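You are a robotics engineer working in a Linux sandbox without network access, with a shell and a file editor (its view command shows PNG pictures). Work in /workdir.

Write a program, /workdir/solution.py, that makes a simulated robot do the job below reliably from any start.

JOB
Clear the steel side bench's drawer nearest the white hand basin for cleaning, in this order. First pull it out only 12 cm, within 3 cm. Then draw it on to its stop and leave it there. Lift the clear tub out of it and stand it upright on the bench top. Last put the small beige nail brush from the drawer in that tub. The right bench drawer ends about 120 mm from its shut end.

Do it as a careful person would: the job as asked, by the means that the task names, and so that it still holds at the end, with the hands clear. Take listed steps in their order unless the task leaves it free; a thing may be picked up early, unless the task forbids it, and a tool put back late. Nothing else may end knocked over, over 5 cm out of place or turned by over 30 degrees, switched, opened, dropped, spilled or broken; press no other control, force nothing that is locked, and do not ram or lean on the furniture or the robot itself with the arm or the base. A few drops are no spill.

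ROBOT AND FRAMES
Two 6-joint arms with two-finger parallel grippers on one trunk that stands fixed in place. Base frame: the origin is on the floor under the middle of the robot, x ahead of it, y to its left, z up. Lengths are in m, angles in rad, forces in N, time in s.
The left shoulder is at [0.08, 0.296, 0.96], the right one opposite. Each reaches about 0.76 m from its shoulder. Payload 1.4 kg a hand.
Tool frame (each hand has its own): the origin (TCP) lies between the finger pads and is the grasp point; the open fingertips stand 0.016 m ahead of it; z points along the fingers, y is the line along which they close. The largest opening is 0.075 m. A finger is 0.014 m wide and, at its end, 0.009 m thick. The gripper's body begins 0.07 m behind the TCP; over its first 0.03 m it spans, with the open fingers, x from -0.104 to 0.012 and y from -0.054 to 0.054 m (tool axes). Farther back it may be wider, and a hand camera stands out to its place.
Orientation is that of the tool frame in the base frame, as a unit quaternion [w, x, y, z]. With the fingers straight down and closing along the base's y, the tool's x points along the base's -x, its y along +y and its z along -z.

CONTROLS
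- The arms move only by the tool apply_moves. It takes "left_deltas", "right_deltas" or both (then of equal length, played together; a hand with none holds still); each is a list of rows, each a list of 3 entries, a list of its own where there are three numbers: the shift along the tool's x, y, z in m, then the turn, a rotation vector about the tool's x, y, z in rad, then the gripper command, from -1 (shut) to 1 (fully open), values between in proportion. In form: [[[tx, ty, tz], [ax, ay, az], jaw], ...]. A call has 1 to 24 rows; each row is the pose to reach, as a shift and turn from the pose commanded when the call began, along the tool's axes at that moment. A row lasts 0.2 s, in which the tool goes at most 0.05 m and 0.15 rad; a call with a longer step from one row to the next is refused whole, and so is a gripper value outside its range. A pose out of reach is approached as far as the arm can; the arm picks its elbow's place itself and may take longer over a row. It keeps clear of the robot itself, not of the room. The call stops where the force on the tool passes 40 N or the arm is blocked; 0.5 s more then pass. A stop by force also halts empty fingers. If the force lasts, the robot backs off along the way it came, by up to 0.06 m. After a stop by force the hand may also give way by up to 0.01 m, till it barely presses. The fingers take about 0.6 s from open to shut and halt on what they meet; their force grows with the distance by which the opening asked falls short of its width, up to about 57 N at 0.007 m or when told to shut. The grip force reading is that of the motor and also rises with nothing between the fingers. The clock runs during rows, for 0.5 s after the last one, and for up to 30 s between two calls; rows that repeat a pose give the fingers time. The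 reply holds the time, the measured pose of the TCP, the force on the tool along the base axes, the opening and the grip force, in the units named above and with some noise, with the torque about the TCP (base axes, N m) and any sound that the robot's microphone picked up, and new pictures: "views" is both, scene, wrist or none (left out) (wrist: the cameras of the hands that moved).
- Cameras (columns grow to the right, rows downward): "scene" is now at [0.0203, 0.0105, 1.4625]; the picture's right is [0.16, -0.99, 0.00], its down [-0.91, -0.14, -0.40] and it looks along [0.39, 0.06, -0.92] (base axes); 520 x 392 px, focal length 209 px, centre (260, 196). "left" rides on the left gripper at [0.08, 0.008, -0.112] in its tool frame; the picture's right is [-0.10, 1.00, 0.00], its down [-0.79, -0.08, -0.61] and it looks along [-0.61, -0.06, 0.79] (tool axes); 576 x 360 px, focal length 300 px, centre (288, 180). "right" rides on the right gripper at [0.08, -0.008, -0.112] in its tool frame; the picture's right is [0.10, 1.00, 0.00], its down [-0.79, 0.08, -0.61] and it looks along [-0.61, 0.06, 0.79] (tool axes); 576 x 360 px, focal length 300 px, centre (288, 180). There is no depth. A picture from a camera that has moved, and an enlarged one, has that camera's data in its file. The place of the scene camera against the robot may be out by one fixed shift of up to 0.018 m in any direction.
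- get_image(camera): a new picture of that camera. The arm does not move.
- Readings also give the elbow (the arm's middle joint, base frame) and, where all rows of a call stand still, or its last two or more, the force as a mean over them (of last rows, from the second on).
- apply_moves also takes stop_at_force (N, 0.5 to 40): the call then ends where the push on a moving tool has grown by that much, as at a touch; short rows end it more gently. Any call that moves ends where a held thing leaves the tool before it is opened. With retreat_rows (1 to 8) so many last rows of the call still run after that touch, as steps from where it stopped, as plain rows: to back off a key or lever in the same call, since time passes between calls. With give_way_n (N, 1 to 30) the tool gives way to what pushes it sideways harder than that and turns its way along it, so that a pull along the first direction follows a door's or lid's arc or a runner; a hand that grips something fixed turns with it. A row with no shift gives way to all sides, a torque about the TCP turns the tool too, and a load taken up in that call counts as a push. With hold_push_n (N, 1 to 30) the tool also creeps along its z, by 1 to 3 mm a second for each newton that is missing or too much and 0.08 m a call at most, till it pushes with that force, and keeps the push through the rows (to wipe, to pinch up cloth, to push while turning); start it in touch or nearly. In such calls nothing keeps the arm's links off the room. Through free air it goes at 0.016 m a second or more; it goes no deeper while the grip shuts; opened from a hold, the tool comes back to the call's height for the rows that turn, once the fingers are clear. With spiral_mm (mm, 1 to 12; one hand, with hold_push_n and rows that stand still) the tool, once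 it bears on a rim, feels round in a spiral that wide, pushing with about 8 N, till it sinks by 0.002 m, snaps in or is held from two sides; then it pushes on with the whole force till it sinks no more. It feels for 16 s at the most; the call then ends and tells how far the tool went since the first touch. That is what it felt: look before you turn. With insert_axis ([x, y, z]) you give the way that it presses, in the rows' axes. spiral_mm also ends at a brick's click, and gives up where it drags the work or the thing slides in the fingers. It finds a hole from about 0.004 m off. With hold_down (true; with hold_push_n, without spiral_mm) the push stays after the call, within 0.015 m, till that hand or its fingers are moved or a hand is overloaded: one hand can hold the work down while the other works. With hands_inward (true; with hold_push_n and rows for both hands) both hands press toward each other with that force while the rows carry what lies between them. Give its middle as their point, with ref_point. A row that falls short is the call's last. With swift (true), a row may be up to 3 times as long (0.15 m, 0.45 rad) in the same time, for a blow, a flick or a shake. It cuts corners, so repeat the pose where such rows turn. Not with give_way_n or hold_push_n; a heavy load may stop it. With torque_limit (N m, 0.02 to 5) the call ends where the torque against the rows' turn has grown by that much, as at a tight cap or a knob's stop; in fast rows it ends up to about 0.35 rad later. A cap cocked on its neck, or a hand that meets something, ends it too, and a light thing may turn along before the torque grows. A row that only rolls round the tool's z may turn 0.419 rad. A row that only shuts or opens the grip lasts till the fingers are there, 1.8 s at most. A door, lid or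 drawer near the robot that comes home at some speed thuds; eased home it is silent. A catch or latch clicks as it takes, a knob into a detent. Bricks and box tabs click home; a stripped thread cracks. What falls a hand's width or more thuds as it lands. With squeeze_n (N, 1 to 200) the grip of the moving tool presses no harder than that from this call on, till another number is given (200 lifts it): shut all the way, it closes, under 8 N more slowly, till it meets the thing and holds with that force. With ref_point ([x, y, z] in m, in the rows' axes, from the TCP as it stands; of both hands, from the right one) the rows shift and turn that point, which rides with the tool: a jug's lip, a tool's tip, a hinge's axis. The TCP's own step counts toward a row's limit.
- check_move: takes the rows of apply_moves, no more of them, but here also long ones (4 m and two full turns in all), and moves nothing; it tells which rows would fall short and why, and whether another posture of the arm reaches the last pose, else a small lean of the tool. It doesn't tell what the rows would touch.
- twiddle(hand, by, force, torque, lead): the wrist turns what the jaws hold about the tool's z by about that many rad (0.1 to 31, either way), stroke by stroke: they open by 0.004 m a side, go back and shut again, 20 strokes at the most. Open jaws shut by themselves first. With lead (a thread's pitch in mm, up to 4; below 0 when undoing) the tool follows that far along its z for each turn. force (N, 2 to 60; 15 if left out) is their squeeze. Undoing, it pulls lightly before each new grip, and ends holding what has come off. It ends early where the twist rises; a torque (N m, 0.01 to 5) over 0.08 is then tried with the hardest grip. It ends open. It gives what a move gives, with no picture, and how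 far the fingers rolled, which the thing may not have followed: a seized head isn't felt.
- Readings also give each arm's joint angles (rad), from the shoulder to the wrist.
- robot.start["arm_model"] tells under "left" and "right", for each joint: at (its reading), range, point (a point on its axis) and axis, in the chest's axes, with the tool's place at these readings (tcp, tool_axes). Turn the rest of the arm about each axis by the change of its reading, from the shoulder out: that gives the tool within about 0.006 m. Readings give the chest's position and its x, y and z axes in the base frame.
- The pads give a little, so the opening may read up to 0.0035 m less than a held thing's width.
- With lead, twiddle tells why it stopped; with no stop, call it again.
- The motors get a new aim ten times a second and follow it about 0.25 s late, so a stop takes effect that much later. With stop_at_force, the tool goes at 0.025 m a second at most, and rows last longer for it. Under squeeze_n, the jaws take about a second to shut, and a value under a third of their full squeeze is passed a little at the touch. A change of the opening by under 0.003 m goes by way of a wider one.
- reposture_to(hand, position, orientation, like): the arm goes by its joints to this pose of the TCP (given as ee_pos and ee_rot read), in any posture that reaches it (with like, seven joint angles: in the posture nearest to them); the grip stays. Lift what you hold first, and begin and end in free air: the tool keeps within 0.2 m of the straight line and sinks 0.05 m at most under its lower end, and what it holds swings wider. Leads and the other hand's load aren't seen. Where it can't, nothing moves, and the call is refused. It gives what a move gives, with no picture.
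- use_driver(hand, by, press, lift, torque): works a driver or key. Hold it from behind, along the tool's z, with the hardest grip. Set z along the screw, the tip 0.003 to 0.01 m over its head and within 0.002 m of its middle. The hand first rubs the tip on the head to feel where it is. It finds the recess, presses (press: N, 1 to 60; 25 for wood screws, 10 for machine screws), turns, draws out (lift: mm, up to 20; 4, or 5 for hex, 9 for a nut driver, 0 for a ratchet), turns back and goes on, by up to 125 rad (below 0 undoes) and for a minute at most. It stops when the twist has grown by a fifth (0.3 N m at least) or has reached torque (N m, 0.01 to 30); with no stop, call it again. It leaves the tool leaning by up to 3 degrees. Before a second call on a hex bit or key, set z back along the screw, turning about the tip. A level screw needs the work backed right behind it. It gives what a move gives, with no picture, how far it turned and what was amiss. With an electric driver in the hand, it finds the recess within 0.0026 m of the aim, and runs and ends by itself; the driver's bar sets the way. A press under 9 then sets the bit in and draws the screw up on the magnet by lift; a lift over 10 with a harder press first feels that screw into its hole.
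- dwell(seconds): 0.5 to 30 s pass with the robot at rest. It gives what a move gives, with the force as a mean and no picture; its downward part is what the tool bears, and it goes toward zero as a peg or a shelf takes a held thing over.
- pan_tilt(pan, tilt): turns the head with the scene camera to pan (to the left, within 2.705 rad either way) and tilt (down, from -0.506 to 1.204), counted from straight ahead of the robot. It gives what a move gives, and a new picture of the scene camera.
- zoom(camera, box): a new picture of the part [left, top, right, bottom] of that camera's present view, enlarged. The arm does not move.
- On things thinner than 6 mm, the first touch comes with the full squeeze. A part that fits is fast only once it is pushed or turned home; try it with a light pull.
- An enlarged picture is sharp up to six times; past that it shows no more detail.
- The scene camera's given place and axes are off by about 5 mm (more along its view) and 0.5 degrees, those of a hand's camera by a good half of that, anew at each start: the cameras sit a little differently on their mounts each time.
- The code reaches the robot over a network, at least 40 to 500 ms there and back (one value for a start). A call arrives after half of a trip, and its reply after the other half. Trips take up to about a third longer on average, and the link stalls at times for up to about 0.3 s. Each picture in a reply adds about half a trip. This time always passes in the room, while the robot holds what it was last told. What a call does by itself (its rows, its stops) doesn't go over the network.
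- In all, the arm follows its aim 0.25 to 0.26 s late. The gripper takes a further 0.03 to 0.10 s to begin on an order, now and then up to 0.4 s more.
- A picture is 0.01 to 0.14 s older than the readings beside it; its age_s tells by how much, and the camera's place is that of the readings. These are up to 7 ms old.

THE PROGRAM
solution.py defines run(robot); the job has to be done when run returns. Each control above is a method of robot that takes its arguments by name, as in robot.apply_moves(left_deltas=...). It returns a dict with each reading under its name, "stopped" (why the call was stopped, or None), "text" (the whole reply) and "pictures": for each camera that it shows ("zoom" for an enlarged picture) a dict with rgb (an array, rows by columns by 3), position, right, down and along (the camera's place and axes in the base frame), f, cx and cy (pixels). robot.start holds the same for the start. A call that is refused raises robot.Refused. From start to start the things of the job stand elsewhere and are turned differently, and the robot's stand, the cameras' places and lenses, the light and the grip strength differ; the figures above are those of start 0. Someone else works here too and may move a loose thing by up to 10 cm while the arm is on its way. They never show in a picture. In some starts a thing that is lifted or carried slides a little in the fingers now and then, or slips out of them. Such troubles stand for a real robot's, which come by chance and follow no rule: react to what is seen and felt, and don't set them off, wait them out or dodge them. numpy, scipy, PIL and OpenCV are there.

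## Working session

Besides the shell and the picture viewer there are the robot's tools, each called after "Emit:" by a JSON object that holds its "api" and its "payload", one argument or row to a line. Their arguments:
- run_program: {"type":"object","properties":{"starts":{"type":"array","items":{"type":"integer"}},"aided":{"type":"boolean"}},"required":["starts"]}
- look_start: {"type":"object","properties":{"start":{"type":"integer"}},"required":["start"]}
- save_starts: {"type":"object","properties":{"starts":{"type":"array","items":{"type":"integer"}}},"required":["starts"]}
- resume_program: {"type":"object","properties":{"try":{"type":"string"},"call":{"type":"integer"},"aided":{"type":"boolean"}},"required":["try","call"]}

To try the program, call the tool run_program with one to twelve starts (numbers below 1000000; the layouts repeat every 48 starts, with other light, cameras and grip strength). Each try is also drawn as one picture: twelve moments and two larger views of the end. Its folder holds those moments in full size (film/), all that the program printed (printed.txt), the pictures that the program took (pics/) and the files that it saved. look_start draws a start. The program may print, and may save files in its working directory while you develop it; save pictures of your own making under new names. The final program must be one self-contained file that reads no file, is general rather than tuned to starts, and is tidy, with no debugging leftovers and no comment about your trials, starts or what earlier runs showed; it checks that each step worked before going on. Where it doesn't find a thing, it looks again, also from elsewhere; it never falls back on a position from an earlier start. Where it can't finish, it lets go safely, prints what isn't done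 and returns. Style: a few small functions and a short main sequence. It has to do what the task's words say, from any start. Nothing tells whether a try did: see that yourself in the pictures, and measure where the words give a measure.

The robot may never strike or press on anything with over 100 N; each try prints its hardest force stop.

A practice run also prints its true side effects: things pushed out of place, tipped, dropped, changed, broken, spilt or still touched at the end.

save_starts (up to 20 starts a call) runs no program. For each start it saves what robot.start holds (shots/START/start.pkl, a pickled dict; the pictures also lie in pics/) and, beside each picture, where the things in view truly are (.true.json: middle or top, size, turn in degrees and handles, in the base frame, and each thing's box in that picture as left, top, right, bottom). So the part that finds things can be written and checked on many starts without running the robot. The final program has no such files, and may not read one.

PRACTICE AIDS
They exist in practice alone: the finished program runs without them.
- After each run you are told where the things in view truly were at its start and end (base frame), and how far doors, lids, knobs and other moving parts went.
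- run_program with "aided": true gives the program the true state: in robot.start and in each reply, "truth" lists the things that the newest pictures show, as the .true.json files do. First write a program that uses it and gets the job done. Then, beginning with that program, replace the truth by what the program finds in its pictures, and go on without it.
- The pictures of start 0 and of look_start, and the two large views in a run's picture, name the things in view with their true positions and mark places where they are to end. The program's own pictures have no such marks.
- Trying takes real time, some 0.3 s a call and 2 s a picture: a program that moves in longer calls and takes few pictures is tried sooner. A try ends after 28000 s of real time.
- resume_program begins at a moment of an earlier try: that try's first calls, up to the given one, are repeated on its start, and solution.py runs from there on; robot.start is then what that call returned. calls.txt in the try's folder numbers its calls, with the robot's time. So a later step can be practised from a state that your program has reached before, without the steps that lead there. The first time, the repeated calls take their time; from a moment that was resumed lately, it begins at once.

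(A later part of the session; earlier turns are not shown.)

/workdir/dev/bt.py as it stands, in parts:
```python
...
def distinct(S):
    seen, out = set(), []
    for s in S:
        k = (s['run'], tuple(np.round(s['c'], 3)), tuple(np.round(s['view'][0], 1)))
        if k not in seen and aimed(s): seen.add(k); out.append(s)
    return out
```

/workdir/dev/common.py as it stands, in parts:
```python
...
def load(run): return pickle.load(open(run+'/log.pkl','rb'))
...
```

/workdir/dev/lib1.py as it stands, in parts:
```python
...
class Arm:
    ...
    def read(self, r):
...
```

```bash
cd /workdir; cat src/d_arm.py src/e_plan.py
```

```text
# ---------------------------------------------------------------- what must not touch

def hand_balls(opening):
    """Balls that fill a hand, as rows of centre and radius in the tool's frame."""
    finger = [(0, 0.011, 0.006), (-0.002, -0.003, 0.007), (-0.002, -0.02, 0.009), (-0.018, -0.010, 0.007),
              (-0.036, -0.024, 0.009), (-0.004, -0.04, 0.011), (-0.03, -0.045, 0.012), (-0.058, -0.038, 0.011),
              (-0.083, -0.053, 0.012), (-0.002, -0.066, 0.013), (-0.045, -0.068, 0.013), (-0.088, -0.07, 0.013)]
    balls = [(x, side * (opening / 2 + radius), z, radius) for x, z, radius in finger for side in (-1, 1)]
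    balls += [(x, y, -0.075, 0.014) for x in (-0.09, -0.002) for y in (-0.028, 0, 0.028)]
    balls += [(-0.044, 0, -0.1, 0.034), (-0.044, 0, -0.135, 0.034), (0.04, 0, -0.1, 0.014), (0.085, 0, -0.12, 0.026)]
    return np.array(balls)


def box_gap(points, low, high):
    beyond = [np.maximum(low[i] - points[..., i], points[..., i] - high[i]) for i in range(3)]
    outside = np.sqrt(sum(np.maximum(part, 0) ** 2 for part in beyond))
    return outside + np.minimum(np.maximum(np.maximum(beyond[0], beyond[1]), beyond[2]), 0)


def beyond_flange(local):
    """How far points in the tub's frame lie outside its outline, seen from above."""
    corner = np.abs(local[..., :2]) - TUB + TUB_CORNER
    return norm(np.maximum(corner, 0)) + np.minimum(corner.max(-1), 0) - TUB_CORNER


def tub_gap(points, tub):
    local = tub.inverse().points(points)
    outside, above = beyond_flange(local), local[..., 2] - TUB_HEIGHT
    wall = np.hypot(outside + FLANGE - DRAFT * np.minimum(above, 0) / TUB_HEIGHT, np.maximum(above, 0))
    return np.minimum(wall, np.hypot(np.maximum(np.abs(outside + FLANGE / 2) - FLANGE / 2, 0), above))


class Room:
    """What is known of the surroundings: the drawer's travel, the things on the bench top, the tub's pose."""

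    def __init__(self, bench):
        self.bench, self.out, self.clutter, self.tub = bench, 0.0, None, None

    def gap(self, points, **changes):
        """The distance from each point to the nearest obstacle, with the drawer's travel or the tub changed if given."""
        face, tub = FACE - changes.get("out", self.out), changes.get("tub", self.tub)
        top, _, front, floor, *sides = solids(FACE - face)
        boxes = [top + [-0.003 * V, 0.12 * UP * (self.clutter is None)], front, floor - 0.016 * UP, *sides,
                 ((-0.47, -0.006, 0.74), (-0.34, 1, 0.76)), ((END + 0.2, -2, 0), (2, 2, 2))]
        case, hollow = ((-2, FACE, 0), (END, 1, TOP - 0.02)), ((-0.186, -1, 0.674), (0.186, face + DEPTH, APRON))
        gaps = [box_gap(points, *box) for box in boxes] + [np.maximum(box_gap(points, *case), -box_gap(points, *hollow))]
        gaps += [box_gap(self.bench.points(points), (-0.3, -corner[1], 0), corner) for corner in ((0.16, 0.4, 0.89), (0.12, 0.36, 1.04))]
        if "out" not in changes:
            gaps.append(box_gap(points, (-0.065, face - 0.043, HANDLE - 0.006), (0.065, face, HANDLE + 0.006)))
        if self.clutter:
            gaps.append(self.clutter.gap(points))
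        if tub:
            gaps.append(tub_gap(points, tub) + 0.006)
        return np.min(gaps, 0)


def shortfall(value, wish):
    """A cost: none where the value meets the wish, 5 where it is zero, and steeply more below."""
    return 5 * np.maximum(0, 1 - value / wish) ** 3


# ---------------------------------------------------------------- the robot

class Arm:
    """One arm, moved by true poses in the bench's frame."""

    REST = np.array([-0.5, -0.5, 2.1, 0.5, np.pi / 2, 0])
    RADII = np.array([0.05, 0.05, 0.04, 0.04, 0.04, 0.05])

    def __init__(self, robot, side, room):
        self.robot, self.side, self.room, self.base = robot, side, room, room.bench.inverse()
        self.chain = Chain(robot.start["arm_model"][side], self.base @ Pose(robot.start["chest position"]))
        self.correction = Correction([0.7, 1.0, 1.0, 3.5, 2, 4], 0.008, 0.2)
        self._read(robot.start)
        self.aim, self.opening, self.opened = self.reading, 0.075, 0.075
        self.trail, self.sag, self.load = None, 0.0, np.zeros((0, 4))

    @property
    def pose(self):
        return self.reading.moved(*self._error(self.reading))

    def bearing(self, point):
        offset = point - self.chain.pivots[0]
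        return np.arctan2(offset[..., 1], offset[..., 0])

    def distance(self, point):
        return norm((point - self.chain.pivots[0])[..., :2])

    @property
    def busy(self):
        """Whether the fingers are shut or the hand is down among things."""
        return self.opening == 0 or self.pose.place[2] < TOP + 0.12

    def balls(self, pose, balls):
        """The centres and radii of these balls on the tool and of those that fill the arm."""
        centres = np.concatenate([pose.points(balls[:, :3]), self.chain.inverse(pose)[2]], -2)
        return centres, np.r_[balls[:, 3], self.RADII]

    def cost(self, pose, balls, wish=0.02, **changes):
        """How far each pose falls short of being well within reach and clear of the room."""
        joints, spare, _ = self.chain.inverse(pose + -self.correction.error[6:])
        joints = joints - self.correction.error[:6]
        play = np.minimum(joints - self.chain.limits[:, 0], self.chain.limits[:, 1] - joints).min(-1)
        centres, radii = self.balls(pose, balls)
        clearance = (self.room.gap(centres.astype(np.float32), **changes) - radii).min(-1)
        return shortfall(clearance, wish) + shortfall(spare, 0.025) + shortfall(play, 0.2)

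    def look(self):
        """A picture from the hand, matched to the bench; this also corrects the arm's pose."""
        view = View(self.robot.get_image(camera=self.side)["pictures"][self.side], self.room.bench)
        balls = np.r_[hand_balls(self.width)[:-2], self.load]
        view.hide(self.reading.points(balls[:, :3]), 1.3 * balls[:, 3])
        self.correction.register(view, *self.chain.forward(self.joints)[1:], self.room.out)
        return view

    def move(self, target, step=0.012, within=None):
        """Goes straight to a pose and, if a tolerance is given, makes up for the joints' trailing."""
        for _ in range(4):
            self._glide(self.aim.moved(*self.reading.offset(self._reading_at(target))), step)
            if within is None or norm(self.pose.place - target.place) < within:
                return
            lag = self.aim.place - self.reading.place - self.sag * UP
            require(norm(lag) < 0.02 + self.sag, "the hand met something on its way")

    def settle(self, target):
        """Goes softly to a pose without making up for anything, so that what the hand bears comes to rest."""
        try:
            self._glide(self._reading_at(target), 0.01)
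        except Failed:
            require(self.width > 0.001, "the load slipped from the fingers")
            self._glide(self._reading_at(target), 0.01)

    def travel(self, target):
        """Goes to a pose by the joints, on a bow that keeps clear of the room and, with a load, near the straight way."""
        first, last = self.chain.inverse(self.aim)[0], self.chain.inverse(self._reading_at(target))[0]
        balls, start = np.r_[hand_balls(max(self.width, self.opening)), self.load], self.pose

        def path(bow, count):
            parts = np.linspace(0, 1, count + 1).reshape((-1,) + (1,) * bow.ndim)
            return first + parts * (last - first) + np.sin(np.pi * parts) * bow * np.abs(bow)

        def cost(*bow):
            joints = path(stack(*bow), 24) + self.correction.error[:6]
            poses = self.chain.forward((joints[1:] + joints[:-1]) / 2)[0] + self.correction.error[6:]
            aside = np.abs((poses.place - start.place) @ unit(np.cross(UP, target.place - start.place))).max(0)
            return (norm(np.diff(joints, axis=0)) * (2 + 12 * self.cost(poses, balls, 0.05))).sum(0) + 8 * len(self.load) * aside

        bow = search(cost, [(-0.85, 0.85)] * 6, 400)[1]
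        fine = self.chain.forward(path(bow, 100))[0]
        shifts, twists = fine[:-1].offset(fine[1:])
        count = 2 + int(100 * max(norm(shifts).max() / 0.035, norm(twists).max() / 0.11))
        self._play(self.chain.forward(path(bow, count)[1:])[0])

    def rest(self):
        """Goes out of the way, and commands that pose outright: rows that fell short leave the robot's aim elsewhere."""
        if norm(self.joints - self.REST) > 0.3:
            self.travel(self.chain.forward(self.REST)[0])
            aim = self.room.bench @ self.aim
            with suppress(self.robot.Refused):
                self._read(self.robot.reposture_to(hand=self.side, position=aim.place.tolist(), like=self.posture,
                                                   orientation=np.roll(Rotation.from_matrix(aim.axes).as_quat(), 1).tolist()))

    def take(self, least, most, what):
        """Shuts the fingers on something of about this width."""
        self.opened = self.opening
        self._grip(0.0)
        require(least < self.width < most, f"the fingers missed {what}")

    def lift(self, sag):
        """Takes up what the fingers hold, allowing for the arm's sag, and keeps the way from here."""
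        self.trail, self.sag = [], sag
        self._glide(self.aim + (sag + 0.014) * UP, 0.012)

    def release(self, opening):
        """Eases off, then opens the fingers."""
        self.trail, self.sag, self.load = None, 0.0, self.load[:0]
        self._glide(self.reading, 0.012)
        self._grip(opening)

    def let_go(self):
        """Takes back what it still carries, the way it came, and withdraws from whatever it is at."""
        trail, self.trail = self.trail, None
        for part in reversed(trail if trail and self.width > 0.001 else []):
            self._glide(part[-1], 0.012)
            self._play(part[::-1])
        self.release(self.opening or self.opened)
        self.move(hover(self.pose))

    def _grip(self, opening):
        self.opening = opening
        self._play(self.aim.line(self.aim, np.zeros(5)))

    def _glide(self, aim, step):
        shift, twist = self.aim.offset(aim)
        count = 1 + int(1.5 * max(norm(shift) / step, norm(twist) / (4 * step)))
        self._play(self.aim.line(aim, (1 - np.cos(np.linspace(0, np.pi, count + 1)[1:])) / 2))

    def _error(self, reading):
        _, axes, pivots = self.chain.forward(self.chain.inverse(reading)[0])
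        return np.split(lever(axes, pivots, reading.place) @ self.correction.error, 2)

    def _reading_at(self, target):
        reading = target
        for _ in range(3):
            reading = target.moved(*np.negative(self._error(reading)))
        return reading

    def _read(self, reply):
        axes = Rotation.from_quat(np.roll(reply[self.side + "_ee_rot"], -1)).as_matrix()
        self.reading = self.base @ Pose(reply[self.side + "_ee_pos"], axes)
        self.posture, self.width = list(reply[self.side + "_joint angles"]), reply[self.side + "_width"]
        self.joints = np.array(self.posture)[self.chain.live]

    def _play(self, poses):
        jaw = float(np.clip(self.opening / 0.0375 - 1, -1, 1))
        for first in range(0, len(poses.place), 24):
            part = poses[first:first + 24]
            steps = self.aim.inverse() @ part
            rows = [[shift, twist, jaw] for shift, twist in zip(steps.place.tolist(), turn_of(steps.axes).tolist())]
            reply = self.robot.apply_moves(**{self.side + "_deltas": rows})
            self._read(reply)
            self.aim = self.reading if reply["stopped"] else part[-1]
            require(not reply["stopped"], f"the {self.side} arm was stopped ({reply['stopped']})")
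            if self.trail is not None:
                self.trail.append(part)


class Head:
    """The scene camera, turned to the drawer and left there."""

    def __init__(self, robot):
        self.robot, self.picture = robot, robot.start["pictures"]["scene"]
        self.correction = Correction([0.6] * 3, 0.012, 0.03)

    def find_bench(self):
        """The bench's frame in the base frame."""
        for pan in (None, 0.0, 0.5, -0.5, 1.0, -1.0):
            if pan is not None:
                self._turn(pan, 0.8)
            shown, bench = bench_in(View(self.picture))
            if shown > 40:
                x, y, z = bench.place + HANDLE * UP - self.picture["position"]
                self._turn(np.arctan2(y, x), min(np.arctan2(-z, np.hypot(x, y)), 1.2))
                picture = self._enlarged(bench, HANDLE * UP, 0.36)
                shown, bench = bench_in(View(picture))
                view = View(picture, bench)
                if shown > 80 and self._register(view, 0.0) > 60:
                    bench = bench @ Pose(-self.correction.error[3:] * [1, 1, 0])
                    self.correction.error[3:5] = 0
                    return bench
        raise Failed("the bench and its drawer were not found")

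    def look(self, room, arms, point, radius):
        """An enlarged picture round a point, matched to the bench, with the arms marked as hiding what lies behind."""
        view = View(self._enlarged(room.bench, point, radius), room.bench)
        self._register(view, room.out)
        for arm in arms:
            centres, radii = arm.balls(arm.pose, np.r_[hand_balls(arm.width), arm.load])
            view.hide(centres, radii + 0.008)
        return view

    def _turn(self, pan, tilt):
        self.picture = self.robot.pan_tilt(pan=float(pan), tilt=float(tilt))["pictures"]["scene"]

    def _register(self, view, out):
        return self.correction.register(view, np.eye(3), np.tile(view.place, (3, 1)), out)

    def _enlarged(self, bench, point, radius):
        wide = View(self.picture, bench)
        size = np.array(wide.rgb.shape[1::-1])
        half = size / 2 * min(1, 2 * wide.focal * radius / norm(point - wide.place) / size[0])
        centre = np.clip(wide.pixel(point), half, size - half)
        box = np.r_[centre - half, centre + half].astype(int).tolist()
        return self.robot.zoom(camera="scene", box=box)["pictures"]["zoom"]


# ---------------------------------------------------------------- choosing the grasps

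DOWNWARD = np.diag([-1.0, 1.0, -1.0])
HANDLE_OPENING, TUB_OPENING, FLANGE_OPENING, BRUSH_OPENING, RELEASE_OPENING, DRAG_OPENING = 0.04, 0.055, 0.04, 0.06, 0.05, 0.004
BRUSH_CORE = stack(np.linspace(-0.032, 0.032, 5), 0, BRUSH_HEIGHT / 2)

Plan = namedtuple("Plan", "cost arm values")


def pointing(yaw, tilt, lean=0.0):
    """Tool axes with the fingers down, tilted toward the heading yaw and leant across it."""
    return about(UP, yaw) @ about(U, lean) @ about(V, -tilt) @ DOWNWARD


def standing(u, v, z, yaw):
    return Pose(stack(u, v, z), about(UP, yaw))


def hover(grasp):
    """A pose behind and above a grasp, and out from under the bench top."""
    above = grasp.back(0.06) + 0.05 * UP
    return above + np.minimum(EDGE - 0.03 - above.place[..., 1:2], 0) * (grasp.place[..., 2:] < APRON) * V


def raised(pose):
    return pose + np.maximum(TOP + 0.07 - pose.place[..., 2:], 0) * UP


def way_cost(arm, first, last, count, balls, wish=0.02, **changes):
    return arm.cost(first.line(last, np.linspace(0, 1, count)), balls, wish, **changes).max(0)


def best_of(arms, cost, ranges, count=2000):
    """The arm and the parameters that cost least."""
    found = [(arm, *search(lambda *values: cost(arm, *values), ranges, count)) for arm in arms]
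    return min((Plan(least, arm, values) for arm, least, values in found), key=lambda plan: plan.cost)


def safe(plan, what):
    require(plan.cost < 20, f"there is no safe way to {what}")
    return plan.arm, plan.values


def plan_pull(arms, first, last):
    """The arm, and its grasp on the shut drawer's handle, for a pull between two travels."""
    def grasp(pitch, yaw, along):
        axes = about(U, np.pi / 2 - pitch) @ about(V, yaw) @ DOWNWARD
        return Pose(stack(along, 0, HANDLE), axes).back(0.006)

    def cost(arm, pitch, yaw, along):
        held, balls = grasp(pitch, yaw, along), hand_balls(HANDLE_OPENING)[2:]
        start, end = held + -first * V, held + -(last + 0.015) * V
        return (way_cost(arm, start.back(0.1), start, 3, balls, out=first) + arm.cost(start.back(0.1), balls, out=first)
                + way_cost(arm, end, end.back(0.035), 2, balls, out=last)
                + (pitch - 0.44) ** 2 + yaw ** 2 + 10 * np.abs(along) + 0.5 * (arm.side == "left"))

    arm, values = safe(best_of(arms, cost, [(0.2, 0.8), (-0.7, 0.7), (-0.022, 0.022)], 800), "pull the drawer")
    return arm, grasp(*values)


def plan_survey(arm, point):
    """A pose from which the hand's camera looks down on a point, past the fingers."""
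    def pose(heading, tilt, distance):
        return Pose(point, pointing(arm.bearing(point) + heading, tilt)) @ Pose(stack(0.35 * distance - 0.08, 0, 0.112 - distance))

    def cost(heading, tilt, distance):
        return (arm.cost(pose(heading, tilt, distance), hand_balls(0.075), 0.06)
                + heading ** 2 + (tilt - 0.2) ** 2 + 3 * np.abs(distance - 0.33))

    return pose(*search(cost, [(-0.8, 0.8), (-0.2, 0.9), (0.25, 0.5)], 400)[1])


def wall_grasp(wall, tilt, depth, aside=0.0):
    """A pinch on or beside the middle of a wall, in the tub's frame: four headings, each with a left and a right wall."""
    quarter, side = np.floor(wall) % 4, np.where(wall < 4, 1, -1)
    across = np.where(quarter % 2, TUB[0], TUB[1]) - FLANGE / 2
    along = aside + depth * (np.tan(tilt) - 1 / np.tan(tilt + 0.585)) / 2
    return Pose(axes=about(UP, quarter * np.pi / 2)) @ Pose(stack(along, side * across, TUB_HEIGHT - depth), pointing(0.0, tilt))


def tub_way(tub, held, goal, tip):
    """The tub's poses on its way: clear of the bench top's edge, up, over its goal, and down on one edge of its foot."""
    reach = tub.points(RIM)[..., 1]
    shift = np.maximum(FACE - TRAVEL + 0.035 - reach.min(-1), 0) - np.maximum(reach.max(-1) - EDGE + 0.025, 0)
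    free = tub + stack(0, shift * (tub.place[..., 2] < WALL), 0.014)
    down = goal @ Pose(stack(0, 0, 0.06 * np.abs(np.sin(tip))), turn(-stack(tip) * held.axes[..., 1]))
    lift = np.where(goal.place[..., 2] < WALL, 0.02, 0.045)
    return free, free + stack(0, 0, goal.place[..., 2] + lift - free.place[..., 2]), down + stack(0, 0, lift), down


def carry_cost(arm, tub, grip, goal, tip):
    """The cost of taking the tub with this grip, carrying it to a goal and letting it go there."""
    held, opened, shut = wall_grasp(*grip), hand_balls(TUB_OPENING), hand_balls(FLANGE)
    free, high, over, down = tub_way(tub, held, goal, tip)
    rims = high.line(over, np.linspace(0.4, 1, 3)).points(RIM)
    rims[-1], rims[..., 2] = goal.points(RIM), goal.place[..., 2:] + TUB_HEIGHT
    return (way_cost(arm, hover(tub @ held), tub @ held, 3, opened, tub=tub)
            + np.maximum(arm.cost(free @ held, shut, tub=None), way_cost(arm, high @ held, over @ held, 4, shut, tub=None))
            + way_cost(arm, down @ held, hover(down @ held), 3, opened, tub=goal)
            + shortfall(arm.room.gap(rims, tub=None).min((0, -1)), 0.045) + 40 * (0.035 - grip[2]) + 5 * tip ** 2)


def crowding(room, tub, brush):
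    """The cost of standing the tub so near the drawer's walls and the brush."""
    spare = beyond_flange(tub.inverse().points(brush.points(BRUSH_CORE))).min(-1) if brush else 1.0
    return shortfall(spare, 0.025) + shortfall(room.gap(tub.points(RIM), tub=None).min(-1), 0.025)


def plan_tub(arms, tub, brush):
    """The arm, its grasp and the tub's way: to the bench top or, where that is too far, first along the drawer."""
    grips = [(0, 7.999), (0, 1.1), (0.014, 0.035)]
    on_top = [(-0.25, 0.03), (0.07, 0.25), (-1.2, 1.2), (-0.3, 0.45)]
    in_drawer = [(-0.09, 0.09), (-0.22, -0.07), (-1, 1)]

    def goal(arm, wall, u, v, heading):
        return standing(u, v, TOP, arm.bearing(stack(u, v, TOP)) + heading - np.floor(wall) * np.pi / 2)

    def direct(arm, start, *values):
        grip, (u, v, heading, tip) = values[:3], values[3:]
        nearest = np.min([other.distance(stack(u, v, TOP)) for other in arms], 0)
        return (carry_cost(arm, start, grip, goal(arm, grip[0], u, v, heading), tip)
                + shortfall(v - 0.06, 0.065) + 4 * (nearest - 0.6))

    def spot(arm, u, v, heading):
        return standing(u, v, FLOOR, arm.bearing(stack(u, v, FLOOR)) + heading)

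    def later(arm, u, v, heading, side, *values):
        stage = spot(arm, u, v, heading)
        return direct(arm, stage, 4.0 * (side > 0), *values) + crowding(arm.room, stage, brush)

    def staged(arm, u, v, heading, quarter, *grip):
        stage = spot(second.arm, u, v, heading + np.floor(quarter) * np.pi / 2)
        now = carry_cost(arm, tub, grip, stage, 0 * u) + 10 * np.abs(grip[3])
        return np.hypot(now, later(second.arm, u, v, heading, *second.values[3:]))

    best = best_of(arms, lambda arm, *values: direct(arm, tub, *values), grips + on_top, 3000)
    if best.cost > 2 and tub.place[2] < WALL:
        second = best_of(arms, later, in_drawer + [(-1, 1)] + grips[1:] + on_top, 3000)
        first = best_of(arms, staged, in_drawer + [(0, 3.999)] + grips + [(-0.03, 0.01)], 4000)
        if first.cost + 0.7 < best.cost:
            arm, (u, v, heading, quarter, *grip) = safe(first, "move the tub")
            return arm, wall_grasp(*grip), TUB_OPENING, spot(second.arm, u, v, heading + np.floor(quarter) * np.pi / 2), 0.0
    arm, values = safe(best, "move the tub")
    return arm, wall_grasp(*values[:3]), TUB_OPENING, goal(arm, values[0], *values[3:6]), values[6]


def plan_righting(arms, tub, brush):
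    """The arm, its pinch on the top of the fallen tub's flange, and a pose from which the tub sinks onto its foot."""
    upward = unit(tub.axes[2] * [1, 1, 0])
    ridge, heel = np.cross(UP, upward), -upward * (SHELL[len(RIM):] @ upward).max()
    top = Pose(TUB_HEIGHT * UP + upward * ((RIM @ upward).max() + 0.008), stack(ridge, UP, upward))

    def grasp(side, tilt, along):
        return top @ Pose(stack(along, 0, 0), pointing(np.pi * (side > 0), tilt))

    def tipped(u, v, yaw, angle):
        axes = about(UP, yaw) @ tub.axes @ about(ridge, angle)
        return Pose(stack(u, v, FLOOR) - axes @ heel, axes)

    def cost(arm, side, tilt, along, *spot):
        held, down, balls = grasp(side, tilt, along), tipped(*spot, 0.7), hand_balls(FLANGE_OPENING)
        way = (tub + 0.045 * UP).line(down + 0.045 * UP, np.linspace(0.3, 1, 4)).points(np.r_[RIM, SHELL[len(RIM):]][::2])
        return (sum(way_cost(arm, pose @ held, hover(pose @ held), 3, balls, tub=None) for pose in (tub, down))
                + shortfall(arm.room.gap(way, tub=None).min((0, -1)), 0.025) + crowding(arm.room, tipped(*spot, LYING), brush)
                + 3 * tilt ** 2 + 1000 * along ** 2 + 0.3 * spot[2] ** 2)

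    ranges = [(-1, 1), (-1, 1), (-0.04, 0.04), (-0.15, 0.15), (-0.28, -0.02), (-1.5, 1.5)]
    arm, values = safe(best_of(arms, cost, ranges, 3000), "right the tub")
    return arm, grasp(*values[:3]), FLANGE_OPENING, tipped(*values[3:], 0.7)


def brush_balls(held):
    """Balls that fill the brush, in the frame of the tool that holds it so."""
    return np.c_[held.inverse().points(BRUSH_CORE), np.full(len(BRUSH_CORE), 0.019)]


def over_rim(pose, load):
    """A pose in the tub's frame, raised until the load is well over the rim."""
    return pose + stack(0, 0, TUB_HEIGHT + 0.06 - pose.points(load[:, :3])[..., 2].min(-1))


def plan_release(arm, load, tub):
    """The plan, with a pose in the tub's frame, that holds the brush lowest over the tub's floor."""
    balls = np.r_[hand_balls(RELEASE_OPENING), load]

    def pose(yaw, tilt, lean, x, y, z):
        axes = pointing(yaw, tilt, lean)
        return Pose(stack(x, y, z) - axes @ load[:, :3].mean(0), axes)

    def cost(arm, *values):
        local = pose(*values)
        brush = local.points(load[:, :3])
        return (way_cost(arm, tub @ local, tub @ over_rim(local, load), 6, balls, tub=tub)
                + shortfall(-beyond_flange(brush).max(-1) - FLANGE - 0.015, 0.025)
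                + shortfall(brush[..., 2].min(-1) - 0.019, 0.012) + 25 * (values[5] - 0.03) + 0.3 * values[2] ** 2)

    ranges = [(-np.pi, np.pi), (-0.3, 1.5), (-0.6, 0.6), (-0.04, 0.04), (-0.04, 0.04), (0.025, 0.13)]
    plan = best_of([arm], cost, ranges, 3000)
    return plan._replace(values=pose(*plan.values))


def plan_drag(arms, brush, shift):
    """The plan, with a pose in the brush's frame, that has the fingertips just over its back to drag it so far."""
    def touch(yaw, tilt, lean, along):
        return Pose(stack(along, 0, BRUSH_HEIGHT + 0.008 * (1 + lean ** 2)), pointing(yaw, tilt, lean)).back(0.016)

    def cost(arm, yaw, tilt, lean, along):
        over, balls = brush @ touch(yaw, tilt, lean, along), hand_balls(DRAG_OPENING)
        return (way_cost(arm, hover(over), over, 4, balls) + arm.cost(over + shift, balls)
                + tilt ** 2 + lean ** 2 + 1000 * along ** 2)

    plan = best_of(arms, cost, [(-np.pi, np.pi), (-0.9, 1.1), (-1.2, 1.2), (-0.03, 0.03)], 3000)
    return plan._replace(values=touch(*plan.values))


def plan_brush(arms, brush, tub, limit):
    """The arm and its grasp across the brush or, where that costs over the limit, a drag clear of the drawer's walls."""
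    def grasp(side, skew, tilt, lean, along, height):
        return standing(0, 0, 0, np.pi * (side > 0)) @ Pose(stack(along, 0, height + 0.015 * np.abs(lean)), pointing(skew, tilt, lean))

    def cost(arm, side, skew, tilt, lean, along, height):
        held, balls = brush @ grasp(side, skew, tilt, lean, along, height), hand_balls(BRUSH_OPENING)
        end = np.clip(0.3 * (arm.distance(tub.place) - 0.6), 0, 0.025)
        rear = brush.points(BRUSH_CORE)[:, 1].max() + (hover(held).place - held.place)[..., 1]
        return (way_cost(arm, hover(held), held, 4, balls) + way_cost(arm, hover(held), raised(hover(held)), 3, balls)
                + shortfall(EDGE - 0.019 - rear, 0.02) * in_drawer
                + 8 * skew ** 2 + 0.3 * tilt ** 2 + 3 * lean ** 2 + 600 * (along - end) ** 2 + 40 * (height - 0.022))

    in_drawer = brush.place[2] < WALL
    ranges = [(-1, 1), (-0.3, 0.3), (-0.6, 1.0), (-0.5, 0.5), (-0.033, 0.033), (0.022, 0.032)]
    plans = [best_of([arm], cost, ranges, 3000) for arm in arms]
    totals = [plan.cost + plan_release(plan.arm, brush_balls(grasp(*plan.values)), tub).cost for plan in plans]
    best, inward = plans[np.argmin(totals)], np.clip(brush.place, (-0.085, -0.21, 0), (0.085, -0.1, 1)) - brush.place
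    if best.cost > limit and in_drawer and norm(inward) > 0.015:
        with suppress(Failed):
            return *safe(plan_drag(arms, brush, inward), "drag the brush"), DRAG_OPENING, inward
    arm, values = safe(best, "take the brush")
    return arm, grasp(*values), BRUSH_OPENING, None
```

```bash
cd /workdir; cat src/f_steps.py; cat dev/drop3.py; cat dev/debug.py; cat dev/build.sh; cat dev/dr.py
```

```text
# ---------------------------------------------------------------- the job

Thing = namedtuple("Thing", "name finder symmetry")
THE_TUB, THE_BRUSH = Thing("the tub", tub_in, np.pi / 2), Thing("the brush", brush_in, np.pi)
THE_TILTED_TUB = Thing("the tilted tub", lambda view, floor: (0.0, None), 0.0)  # One picture is too little to place it.
SEEN, GLIMPSED, ATTEMPTS = 0.33, 0.28, 10


def floor_under(pose):
    return FLOOR if pose.place[2] < WALL else TOP


class Worker:
    """The robot at the bench, with what it knows of the room."""

    MIDDLES = {FLOOR: np.array([0, -0.14, 0.74]), TOP: np.array([-0.1, 0.2, 0.88])}

    def __init__(self, robot):
        self.robot, self.head, self.mishaps = robot, Head(robot), 0
        self.room = Room(self.head.find_bench())
        self.arms = [Arm(robot, side, self.room) for side in ("left", "right")]

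    def rest(self, but=None):
        for arm in self.arms:
            if arm is not but:
                arm.rest()

    def let_go(self):
        for arm in self.arms:
            for _ in range(3 if arm.busy else 0):
                with suppress(Failed, self.robot.Refused):
                    arm.let_go()
                    break

    def overview(self, floor):
        return self.head.look(self.room, self.arms, self.MIDDLES[floor], 0.36 if floor < WALL else 0.5)

    def survey(self, arm, point):
        self.rest(but=arm)
        arm.opening = 0.075
        arm.travel(plan_survey(arm, point))
        return arm.look()

    def find(self, thing):
        """The thing's pose in the drawer or on the bench top, seen by the head or else from a hand, or None."""
        self.rest()
        for arm in (None, *self.arms):
            found = [thing.finder(self.survey(arm, middle) if arm else self.overview(floor), floor)
                     for floor, middle in self.MIDDLES.items()]
            score, pose = max(found, key=lambda entry: entry[0])
            if score > SEEN:
                return pose
        return None

    def find_tilted_tub(self):
        views = [self.survey(arm, self.MIDDLES[FLOOR]) for arm in self.arms]
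        self.rest()
        score, tub = tilted_tub_in(views + [self.overview(FLOOR)])
        require(score > GLIMPSED, "the tub was not found")
        return tub

    def check_unmoved(self, thing, pose, arm):
        """Makes sure that neither the hand's camera nor the head now sees the thing elsewhere."""
        floor = floor_under(pose)
        score, new = max(thing.finder(arm.look(), floor), thing.finder(self.overview(floor), floor), key=lambda entry: entry[0])
        require(score < SEEN or followed(thing, pose, new)[1] < 0.025, f"{thing.name} was moved")

    def approach(self, thing, pose, plan):
        """Has a close look at a thing and puts the open fingers round it. Returns its pose and the plan."""
        for _ in range(3):
            arm, grasp, opening, *way = plan(pose)
            score, new = thing.finder(self.survey(arm, pose.place + 0.04 * UP), floor_under(pose))
            pose, moved = followed(thing, pose, new) if score > SEEN else (pose, 0.0)
            if moved < 0.01:
                break
        require(moved < 0.02, f"{thing.name} did not stay in its place")
        arm.opening = opening
        arm.travel(hover(pose @ grasp))
        self.check_unmoved(thing, pose, arm)
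        arm.move(hover(pose @ grasp), within=0.004)
        arm.move(pose @ grasp, within=0.004)
        return pose, arm, *way


def followed(thing, old, new):
    """The new pose, turned as little from the old one as the thing's symmetry allows, and how far apart they are."""
    shift, twist = old.offset(new)
    yaw = wrap(twist[2], thing.symmetry)
    return old.moved(shift, yaw * UP), norm(shift) + 0.06 * abs(yaw)


def pull_drawer(worker, goal):
    """True if the drawer stands at this travel; otherwise pulls it there."""
    room = worker.room
    worker.rest()
    if room.out > 0:
        shown, out = drawer_in(worker.overview(FLOOR))
        if shown > 25:
            room.out = min(out, TRAVEL)
    if abs(room.out - goal) < (0.008 if goal == TRAVEL else 0.02):
        return True
    arm, grasp = plan_pull(worker.arms, room.out, goal)
    handle = grasp + -room.out * V
    arm.opening = HANDLE_OPENING
    arm.travel(handle.back(0.1))
    arm.look()
    arm.move(handle.back(0.05))
    arm.look()
    arm.move(handle.back(0.04), within=0.003)
    arm.move(handle)
    arm.take(0.005, 0.017, "the handle")
    shut = arm.pose + room.out * V
    room.out = goal
    arm.move(shut + -goal * V, within=None if goal == TRAVEL else 0.005)
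    for _ in range(12 if goal == TRAVEL else 0):
        before = arm.pose
        arm.move(before + -0.007 * V)
        if (before.place - arm.pose.place) @ V < 0.003:
            break
    require(arm.width > 0.005, "the handle slipped from the fingers")
    arm.release(HANDLE_OPENING)
    arm.move(arm.pose.back(0.035))
    return False


def right_tub(worker, tub, brush):
    """Takes the tub that lies on its side in the drawer by its flange, and tips it back onto its foot."""
    tub, arm, down = worker.approach(THE_TILTED_TUB, tub, lambda pose: plan_righting(worker.arms, pose, brush))
    arm.move(arm.pose + -0.016 * UP)
    arm.take(0.001, 0.012, "the tub's flange")
    held = tub.inverse() @ arm.pose
    arm.lift(sag=0.03)
    arm.move(tub @ held + 0.045 * UP)
    arm.move(down @ held + 0.045 * UP, within=0.01)
    arm.settle(down @ held)
    arm.release(0.075)
    arm.move(hover(arm.pose))


def carry_tub(worker, thing, tub, brush):
    """Takes the tub by a wall and stands it on the bench top, or a stage toward it."""
    tub, arm, goal, tip = worker.approach(thing, tub, lambda pose: plan_tub(worker.arms, pose, brush))
    arm.take(0.001, 0.025, "the tub")
    held = tub.inverse() @ arm.pose
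    free, high, over, down = (pose @ held for pose in tub_way(tub, held, goal, tip))
    arm.lift(sag=0.03)
    arm.move(free)
    arm.move(high, 0.02, within=0.015)
    arm.move(over, 0.02, within=0.01)
    arm.settle(down)
    arm.release(TUB_OPENING)
    worker.room.tub = goal
    arm.move(hover(arm.pose))


def stand_tub(worker):
    """True if the tub stands on the bench top; otherwise works toward that."""
    room, brush = worker.room, None
    upright = worker.find(THE_TUB)
    room.tub = tub = upright or worker.find_tilted_tub()
    if floor_under(tub) == TOP and tub.place[1] > EDGE + (0.03 if worker.mishaps else 0.05):
        return True
    if floor_under(tub) == FLOOR:
        brush = worker.find(THE_BRUSH)
        worker.rest()
        room.clutter = Clutter(worker.overview(TOP))
    if tub.axes[2, 2] < 0.5:
        right_tub(worker, tub, brush)
    else:
        carry_tub(worker, THE_TUB if upright else THE_TILTED_TUB, tub, brush)
    return False


def carry_brush(worker, arm, brush, tub):
    """Takes the brush that lies between the fingers and lets it go low inside the tub."""
    arm.take(0.025, 0.045, "the brush")
    arm.load = brush_balls(brush.inverse() @ arm.pose)
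    inside = safe(plan_release(arm, arm.load, tub), "put the brush in the tub")[1]
    low, high = tub @ inside, tub @ over_rim(inside, arm.load)
    arm.lift(sag=0.006)
    arm.move(hover(arm.pose))
    arm.move(raised(arm.pose), 0.02)
    arm.travel(high)
    worker.check_unmoved(THE_TUB, tub, arm)
    arm.move(high, within=0.004)
    arm.move(low)
    require(norm(arm.pose.place - low.place) < 0.035, "the hand did not get down into the tub")
    arm.release(RELEASE_OPENING)
    arm.move(high)


def put_brush(worker):
    """True if the brush lies in the tub on the bench top; otherwise puts it there."""
    if not stand_tub(worker):
        return False
    tub, brush = worker.room.tub, worker.find(THE_BRUSH)
    require(brush, "the brush was not found")
    if floor_under(brush) == TOP and beyond_flange((tub.inverse() @ brush).place) < 0.005:
        return True
    limit = 3 / (1 + worker.mishaps)
    brush, arm, drag = worker.approach(THE_BRUSH, brush, lambda pose: plan_brush(worker.arms, pose, tub, limit))
    if drag is None:
        carry_brush(worker, arm, brush, tub)
    else:
        arm.move(arm.pose + -0.022 * UP)
        arm.move(arm.pose + drag)
        arm.release(DRAG_OPENING)
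        arm.move(hover(arm.pose))
    return False


def until_done(worker, what, step, *arguments):
    """Repeats a step until it sees its work done, letting go safely after each mishap."""
    for _ in range(ATTEMPTS):
        try:
            if step(worker, *arguments):
                return
        except (Failed, worker.robot.Refused) as mishap:
            print(f"Trouble while trying to {what}: {mishap}")
            worker.mishaps += 1
            worker.let_go()
    with suppress(Failed, worker.robot.Refused):
        worker.rest()
    raise Failed(f"could not {what}, nor do what comes after")


def run(robot):
    try:
        worker = Worker(robot)
        until_done(worker, "pull the drawer out 12 cm", pull_drawer, FIRST_PULL)
        until_done(worker, "draw the drawer to its stop", pull_drawer, TRAVEL)
        until_done(worker, "stand the tub on the bench top", stand_tub)
        until_done(worker, "put the brush in the tub", put_brush)
        until_done(worker, "leave the drawer at its stop", pull_drawer, TRAVEL)
        print("Done.")
    except (Failed, robot.Refused) as reason:
        print("Not done:", reason)


def run(robot):
    worker = Worker(robot); room = worker.room
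    until_done(worker, "pull", pull_drawer, TRAVEL)
    until_done(worker, "stand the tub on the bench top", stand_tub)
    rng = np.random.default_rng(int(abs(robot.start['left_ee_pos'][0]) * 1e4))
    plain, left = carry_brush, [3]
    def dropping(worker, arm, brush, tub):
        t = TRUTH['nail brush']; c = (np.array(t['centre']) - STATE['O']) @ BR
        print('at', c.round(3), 'tilt', t['tilt'], 'err', np.round(1000 * (brush.place - c) @ brush.axes)[:2], end=' ')
        if not left[0]: print(); return plain(worker, arm, brush, tub)
        try: arm.take(0.025, 0.045, "the brush")
        finally: print('w %.3f' % arm.width)
        left[0] -= 1
        arm.load = brush_balls(brush.inverse() @ arm.pose)
        inside = safe(plan_release(arm, arm.load, tub), "put the brush in the tub")[1]
        high = tub @ over_rim(inside, arm.load)
        arm.lift(sag=0.006); arm.move(hover(arm.pose)); arm.move(raised(arm.pose), 0.02)
        start = arm.pose; part = rng.uniform(0.2, 0.9); mid = start.line(high, part)
        mid = Pose(np.r_[np.clip(mid.place[:2], (-0.12, -0.09), (0.12, -0.05)), mid.place[2]], mid.axes).moved(0 * U, rng.normal(size=3) * 0.2)
        if arm.cost(mid, hand_balls(0.04)) < 3: arm.travel(mid)
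        arm.release(0.06)
    globals().update(carry_brush=dropping, ATTEMPTS=12)
    try:
        until_done(worker, "put the brush in the tub", put_brush)
        print("Done.")
    except (Failed, robot.Refused) as reason:
        print("Not done:", reason)


# ================================================================ debug add-on
import pickle, time, traceback, sys
np.set_printoptions(precision=3, suppress=True, linewidth=170)
LOG, TRUTH, STATE = [], {}, {}
BR = np.column_stack([unit(np.array([1., -1, 0])), unit(np.array([1., 1, 0])), UP])
def note(*a): print('%5.0f' % STATE.get('t', 0), *a, file=open('detail.txt', 'a'))
def yaw_of(p): return np.degrees(np.arctan2(p.axes[1, 0], p.axes[0, 0]))
def true_pose(name):
    t = TRUTH.get(name)
    if t is None or 'O' not in STATE: return None
    p = (np.array(t['centre']) - STATE['O']) @ BR; p[2] = t['foot_top_z'][0]
    return Pose(p, about(UP, np.radians(t['yaw'] + 45)))
def caller():
    f = sys._getframe(2); names = []
    while f:
        if f.f_code.co_name not in ('call', 'wrapped', 'run', '_run', '<lambda>', '_play', '<module>', 'until_done', '_glide', '<listcomp>', 'best_of', '_grip') and f.f_code.co_filename == caller.__code__.co_filename: names.append(f.f_code.co_name)
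        f = f.f_back
    return '.'.join(names[::-1])
class Spy:
    def __init__(s, robot): s.robot, s.start, s.Refused, s.n = robot, robot.start, robot.Refused, 0; s.take('start', robot.start)
    def take(s, name, r):
        STATE['t'] = r.get('t', STATE.get('t', 0))
        for t in r.get('truth', []) or []:
            TRUTH[t['name']] = t
            if t['name'] == 'right bench drawer' and 'O' not in STATE:
                STATE['O'] = (np.array(t['handles'][0]) + t['now'] * BR[:, 1]) * [1, 1, 0]
        LOG.append((name, r))
    def __getattr__(s, name):
        def call(**kw):
            try: r = getattr(s.robot, name)(**kw)
            except s.Refused as e: note('TEXT refused', name, e); raise
            s.n += 1; who = caller(); s.take(who, r)
            if name == 'reposture_to': note('#%d reposture' % s.n, kw['hand'], np.round(1000 * (np.array(kw['position']) - r[kw['hand'] + '_ee_pos'])), [l[:150] for l in r['text'].split('\n') if not l.startswith(('t:', 'left_', 'right_', 'chest', 'head', 'truth'))])
            if name == 'apply_moves':
                side = [k for k in kw if k.endswith('deltas')][0][:-7]
                STATE['last'] = '#%d %s %s rows %d f %s w %.4f g %.0f %s' % (s.n, who, side[0], len(kw[side + '_deltas']), np.round(np.array(r[side + '_wrist_force']) @ BR).astype(int), r[side + '_width'], r[side + '_gripper_force'], r['stopped'] or '')
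                for l in r['text'].split('\n'):
                    if not l.startswith(('t:', 'left', 'right', 'chest', 'head', 'truth')): note('TEXT', l[:200])
            return r
        return call
def after(owner, name, fn):
    old = getattr(owner, name) if owner else globals()[name]
    def wrapped(*a, **k):
        r = old(*a, **k); fn(r, *a); return r
    setattr(owner, name, wrapped) if owner else globals().__setitem__(name, wrapped)
def show_find(name):
    def fn(r, view, floor, *a):
        t = true_pose(name) if floor else None
        e = '' if t is None else 'err %s %.0f tilt %s' % (np.round(1000 * (r[1].place - t.place)), wrap(yaw_of(r[1]) - yaw_of(t), 180), TRUTH[name].get('tilt'))
        note('  find', name, 'head' if view.place[2] > 1.4 else 'hand', floor, '%.2f' % r[0], r[1].place, '%.0f' % yaw_of(r[1]), e)
    return fn
after(None, 'tub_in', show_find('clear tub')); after(None, 'brush_in', show_find('nail brush'))
THE_TUB, THE_BRUSH = THE_TUB._replace(finder=tub_in), THE_BRUSH._replace(finder=brush_in)
after(None, 'drawer_in', lambda r, *a: note('  drawer', np.round(r, 3), TRUTH.get('right bench drawer', {}).get('now')))
def show_reg(r, c, view, *a):
    note('  reg %.0f' % r, np.round(np.degrees(c.error[:-3]), 1), np.round(1000 * c.error[-3:]))
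    LOG[-1][1]['view'] = (view.place, view.axes, view)
after(Correction, 'register', show_reg)
def show_bench(r, *a):
    STATE['bench'] = r
    if 'O' in STATE: note('  bench err', np.round(1000 * (r.place - STATE['O']) @ BR), np.round(yaw_of(r) + 45, 2), 'base', (-STATE['O'] @ BR)[:2])
after(Head, 'find_bench', show_bench)
def held_note(a):
    if a.opening > 0 or a.width < 0.012: return ''
    n = 'nail brush' if a.width > 0.027 else 'clear tub'; t = TRUTH.get(n)
    if not t or 'O' not in STATE: return ''
    c = (np.array(t['centre']) - STATE['O']) @ BR
    return '| in hand %s foot %.3f tilt %s' % (np.round(1000 * (c - a.pose.place) @ a.pose.axes).astype(int), t['foot_top_z'][0], t['tilt'])
after(Arm, '_play', lambda r, a, *k: note(STATE['last'], 'at', a.pose.place, 'lag', np.round(1000 * (a.aim.place - a.reading.place)).astype(int), '%.0f' % np.degrees(norm(a.aim.offset(a.reading)[1])), held_note(a)))
_search = search
def search(cost, ranges, count=2000):
    t = time.time(); r = _search(cost, ranges, count); who = caller().split('.')[-1]
    if who != 'travel' or r[0] > 40: note('  search', who, '%.1f' % r[0], np.round(r[1], 3).tolist())
    return r
_Failed = Failed.__init__
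def _failed(s, *a): _Failed(s, *a); note('FAILED', *a)
Failed.__init__ = _failed
_run = run
def run(robot):
    try:
        _run(Spy(robot))
    except Exception:
        print(traceback.format_exc()[-700:])
    if TRUTH:
        t, b = true_pose('clear tub'), true_pose('nail brush')
        if t and b: print('END out', TRUTH['right bench drawer']['now'], 'tub', t.place, TRUTH['clear tub']['tilt'], 'brush', b.place - t.place)
    for n, r in LOG:
        if 'view' in r: r['view'] = r['view'][:2] + (r['view'][2].seen,)
    b = STATE.get('bench', Pose())
    pickle.dump(LOG + [('bench', {'bench': (b.place, b.axes)})], open('log.pkl', 'wb'))
after(None, 'tilted_tub_in', lambda r, *a: note('  tilted', '%.2f' % r[0], r[1].place, r[1].axes[:, 2], TRUTH.get('clear tub', {}).get('tilt')))
#!/bin/bash
cd /workdir
if [ "$1" = final ]; then cat src/[a-f]_*.py > solution.py; else cat src/[a-f]_*.py dev/debug.py > solution.py; fi
python3 -m py_compile solution.py && wc -l solution.py
import sys, re, pickle, numpy as np
# condensed log of the brush part: dr.py RUN from to
L = open('/workdir/runs/%s/detail.txt' % sys.argv[1]).read().split('\n'); a, b = map(int, sys.argv[2:4])
for l in L:
    if not l.strip() or not l.split()[0].isdigit() or not a <= int(l.split()[0]) <= b: continue
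    if re.search(r'stops so far|clear tub|rest\.|reposture|brush head 0.86|plan_release|plan_survey|let_go|plan_brush', l): continue
    if ' reg ' in l and l.count('[') == 2 and len(l.split('[')[1].split()) <= 4: continue
    l = re.sub(r'put_brush\.|approach\.|find nail brush | w 0\.\d+ g \d+| rows \d+| 0\.682', '', l)
    print(re.sub(r'\[ ', '[', re.sub(r' +', ' ', l))[:135])
```

```bash
cd /workdir; cat dev/bset.py dev/bt.py dev/bt2.py dev/ed.py dev/src.py; ls runs | tail -30; ls -la /tmp/d; df -h /workdir /tmp | cat
```

```text
import sys, glob, pickle, json, numpy as np
BR = np.column_stack([np.array([1., -1, 0]) / 2 ** .5, np.array([1., 1, 0]) / 2 ** .5, [0, 0, 1]])
out = []
for f in sorted(sum((glob.glob('/workdir/runs/%s_*/log.pkl' % r) for r in sys.argv[2:]), [])):
    try: L = pickle.load(open(f, 'rb'))
    except Exception as e: print(f, e); continue
    O, truth, last = None, {}, None
    for name, r in L:
        for t in r.get('truth', []) or []:
            truth[t['name']] = t
            if t['name'] == 'right bench drawer' and O is None: O = (np.array(t['handles'][0]) + t['now'] * BR[:, 1]) * [1, 1, 0]
        if 'view' in r and 'nail brush' in truth and truth['right bench drawer']['now'] > 0.35 and 'pull_drawer' not in name and 'carry_brush' not in name:
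            p = list(r['pictures'].values())[0]; t = truth['nail brush']
            key = (name, tuple(t['centre']), round(p['f']), tuple(np.round(r['view'][0], 2)))
            if key == last or ('carry_tub' in name): continue
            last = key
            out.append(dict(run=f.split('/')[-2], name=name, pic=p, view=r['view'], c=(np.array(t['centre']) - O) @ BR, yaw=t['yaw'] + 45, tilt=t.get('tilt'), size=t.get('size')))
print(len(out)); pickle.dump(out, open(sys.argv[1], 'wb'))
import sys, pickle, numpy as np, cv2
from PIL import Image
exec(open('/workdir/dev/final_a.py').read())
old_in, old_wood = brush_in, woodiness
exec(open('/workdir/src/c_find.py').read())
def view_of(s):
    v = View(s['pic']); v.place, v.axes, v.seen = s['view']; return v
def old(view, floor):
    global woodiness
    keep, woodiness = woodiness, old_wood
    try: return old_in(view, floor)
    finally: woodiness = keep
def err(s, b): return 1000 * norm(b.place[:2] - s['c'][:2])
def tiles_of(S):
    T = []
    for s in S:
        v = view_of(s); floor = FLOOR if s['c'][2] < 0.8 else TOP
        points, colours, seen = level_plan(v, floor, 0.03)
        col, row = ((s['c'][:2] - points[0, 0, :2]) / 0.002).astype(int)
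        (so, bo), (sn, bn) = old(v, floor), brush_in(v, floor)
        w = brushiness(colours, seen)
        cut = lambda a: cv2.resize(cv2.copyMakeBorder(a, 40, 40, 40, 40, cv2.BORDER_CONSTANT)[row:row + 80, col:col + 80], (160, 160), interpolation=cv2.INTER_NEAREST)
        a, b = cut(colours.astype(np.uint8)), cut(np.dstack([(255 * np.clip(w, 0, 1)).astype(np.uint8)] * 3))
        for im, sc, p in ((a, so, bo), (b, sn, bn)):
            q = p.points(np.array([[1, 1, 0], [1, -1, 0], [-1, -1, 0], [-1, 1, 0]]) * np.r_[BRUSH, 0])[:, :2]
            cv2.polylines(im, [(80 + 1000 * (q - s['c'][:2])).astype(np.int32)], True, (0, 255, 0), 1)
            cv2.putText(im, '%.2f %.0f' % (sc, err(s, p)), (3, 14), 0, 0.5, (255, 255, 0), 1)
        cv2.putText(a, '%s %s %d' % (s['run'][1:3] + s['run'][9:], 'H' if v.place[2] > 1.4 else 'h', s['tilt']), (3, 155), 0, 0.45, (0, 255, 255), 1)
        T.append(np.vstack([a, b]))
    while len(T) % 8: T.append(0 * T[0])
    Image.fromarray(np.vstack([np.hstack(T[i:i + 8]) for i in range(0, len(T), 8)])).save('/workdir/view/a.png')
def aimed(s):
    v = view_of(s); px = v.pixel(s['c'])
    if not ((px > 15).all() and (px < np.array(v.rgb.shape[1::-1]) - 15).all()): return False
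    return 'put_brush' in s['name'] or s['c'][2] < 0.8
def distinct(S):
    seen, out = set(), []
    for s in S:
        k = (s['run'], tuple(np.round(s['c'], 3)), tuple(np.round(s['view'][0], 1)))
        if k not in seen and aimed(s): seen.add(k); out.append(s)
    return out
exec(open('/workdir/dev/bt.py').read())
np.set_printoptions(precision=2, suppress=True, linewidth=150)
A_ = pickle.load(open(sys.argv[1], 'rb')); S = distinct(A_)
R = {}; worst = []
for s in S:
    v = view_of(s); floor = FLOOR if s['c'][2] < 0.8 else TOP
    k = ('drawer' if floor == FLOOR else 'top', 'head' if v.place[2] > 1.4 else 'hand', 'flat' if s['tilt'] < 45 else 'tipped')
    row = []
    for f in (old, brush_in):
        sc, b = f(v, floor); side = abs((b.place - s['c']) @ b.axes[:, 1]) * 1000
        row += [sc, err(s, b), side]
    R.setdefault(k, []).append(row)
    if floor == FLOOR: worst.append((row[4] - row[1] + 100 * (row[0] - row[3]), len(worst), s))
for k, r in sorted(R.items()):
    r = np.array(r); print(k, len(r))
    for n, j in (('old', 0), ('new', 3)):
        ok = r[:, j] > 0.33
        print('   ', n, 'score', np.percentile(r[:, j], [0, 10, 50]), 'unseen', (~ok).sum(), 'err', np.percentile(r[ok, j + 1], [50, 90, 100]), 'side', np.percentile(r[ok, j + 2], [50, 90, 100]))
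tiles_of([w[2] for w in sorted(worst, reverse=True)[:8]])
F_ = []
for s in A_[::3]:
    v = view_of(s); floor = TOP if s['c'][2] < 0.8 else FLOOR
    F_.append((brush_in(v, floor)[0], old(v, floor)[0], s['run'], s['name'][-30:], floor))
print(*['%.2f %.2f %s %s %s' % f for f in sorted(F_)[-6:]], sep='\n')
def sub(p,a,b):
    s=open(p).read(); assert s.count(a)==1,(p,a,s.count(a)); open(p,'w').write(s.replace(a,b))
def cut(p,a,b):
    s=open(p).read(); i=s.index(a); j=s.index(b,i) if b else len(s); open(p,'w').write(s[:i]+s[j:]); return s[i:j]
A,B,Cf,D,E,F=('/workdir/src/%s.py'%n for n in ('a_base','b_chain','c_find','d_arm','e_plan','f_steps'))
import os; os.environ['OPENBLAS_NUM_THREADS']='1'
import sys,pickle,json,time,glob; sys.path.insert(0,'/workdir/dev')
exec(''.join(open(f).read() for f in sorted(glob.glob('/workdir/src/[a-f]_*.py'))))
import common as C
from mont import montage
class Fake:
    def __init__(s,start): s.start=start
def true_pose(T,name,O):
    t=T[name]; p=(np.array(t['centre'])-O)@C.BR; p[2]=t['foot_top_z'][0]
    return Pose(p,about(UP,np.radians(t['yaw']+45)))
def yaw_of(p): return np.degrees(np.arctan2(p.axes[1,0],p.axes[0,0]))
def perr(f,t): return '%.2f(%.0f,%.0f,%.0f)'%(f[0],*(1000*(f[1].place[:2]-t.place[:2])),wrap(yaw_of(f[1])-yaw_of(t),180))
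028_start117
028_start118
028_start119
028_start120
028_start121
028_start122
028_start123
029_start124
029_start125
029_start126
029_start127
029_start128
029_start129
029_start130
029_start131
029_start132
029_start133
029_start134
029_start135
030_start19
030_start35
030_start40
030_start41
030_start44
031_start0
031_start16
031_start26
031_start35
031_start40
031_start41
total 759544
drwxr-xr-x 2 agent agent      4096 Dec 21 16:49 .
drwxrwxrwt 5 root  root       4096 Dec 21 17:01 ..
-rw-r--r-- 1 agent agent 777756970 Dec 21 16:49 b1.pkl
Filesystem      Size  Used Avail Use% Mounted on
/dev/vda        252G  6.2G   75G   8% /
/dev/vda        252G  6.2G   75G   8% /
```

```bash
cd /workdir; python3 dev/bset.py /tmp/d/b2.pkl 030 031; cat > dev/bt3.py <<'EOF'
exec(open('/workdir/dev/bt.py').read())
S = []
for f in ('/tmp/d/b2.pkl', '/tmp/d/b1.pkl'):
    S += [s for s in distinct(pickle.load(open(f, 'rb')))]
T = [s for s in S if s['c'][2] < 0.8 and s['tilt'] > 45]
F = [s for s in S if s['c'][2] < 0.8 and s['tilt'] <= 45]
G = [s for s in S if s['c'][2] > 0.8]
print(len(T), len(F), len(G))
rng = np.random.default_rng(0)
pickle.dump((T, [F[i] for i in rng.choice(len(F), 120, replace=False)], [G[i] for i in rng.choice(len(G), 60, replace=False)]), open('/tmp/d/b3.pkl', 'wb'))
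import collections; print(collections.Counter((s['run'][:3], round(s['tilt'] / 90)) for s in T))
EOF
python3 dev/bt3.py
```

```text
909
96 207 46Traceback (most recent call last):
  File "/workdir/dev/bt3.py", line 10, in <module>
    pickle.dump((T, [F[i] for i in rng.choice(len(F), 120, replace=False)], [G[i] for i in rng.choice(len(G), 60, replace=False)]), open('/tmp/d/b3.pkl', 'wb'))
                                                                                           ~~~~~~~~~~^^^^^^^^^^^^^^^^^^^^^^^^^^^
  File "numpy/random/_generator.pyx", line 920, in numpy.random._generator.Generator.choice
ValueError: Cannot take a larger sample than population when replace is False
```

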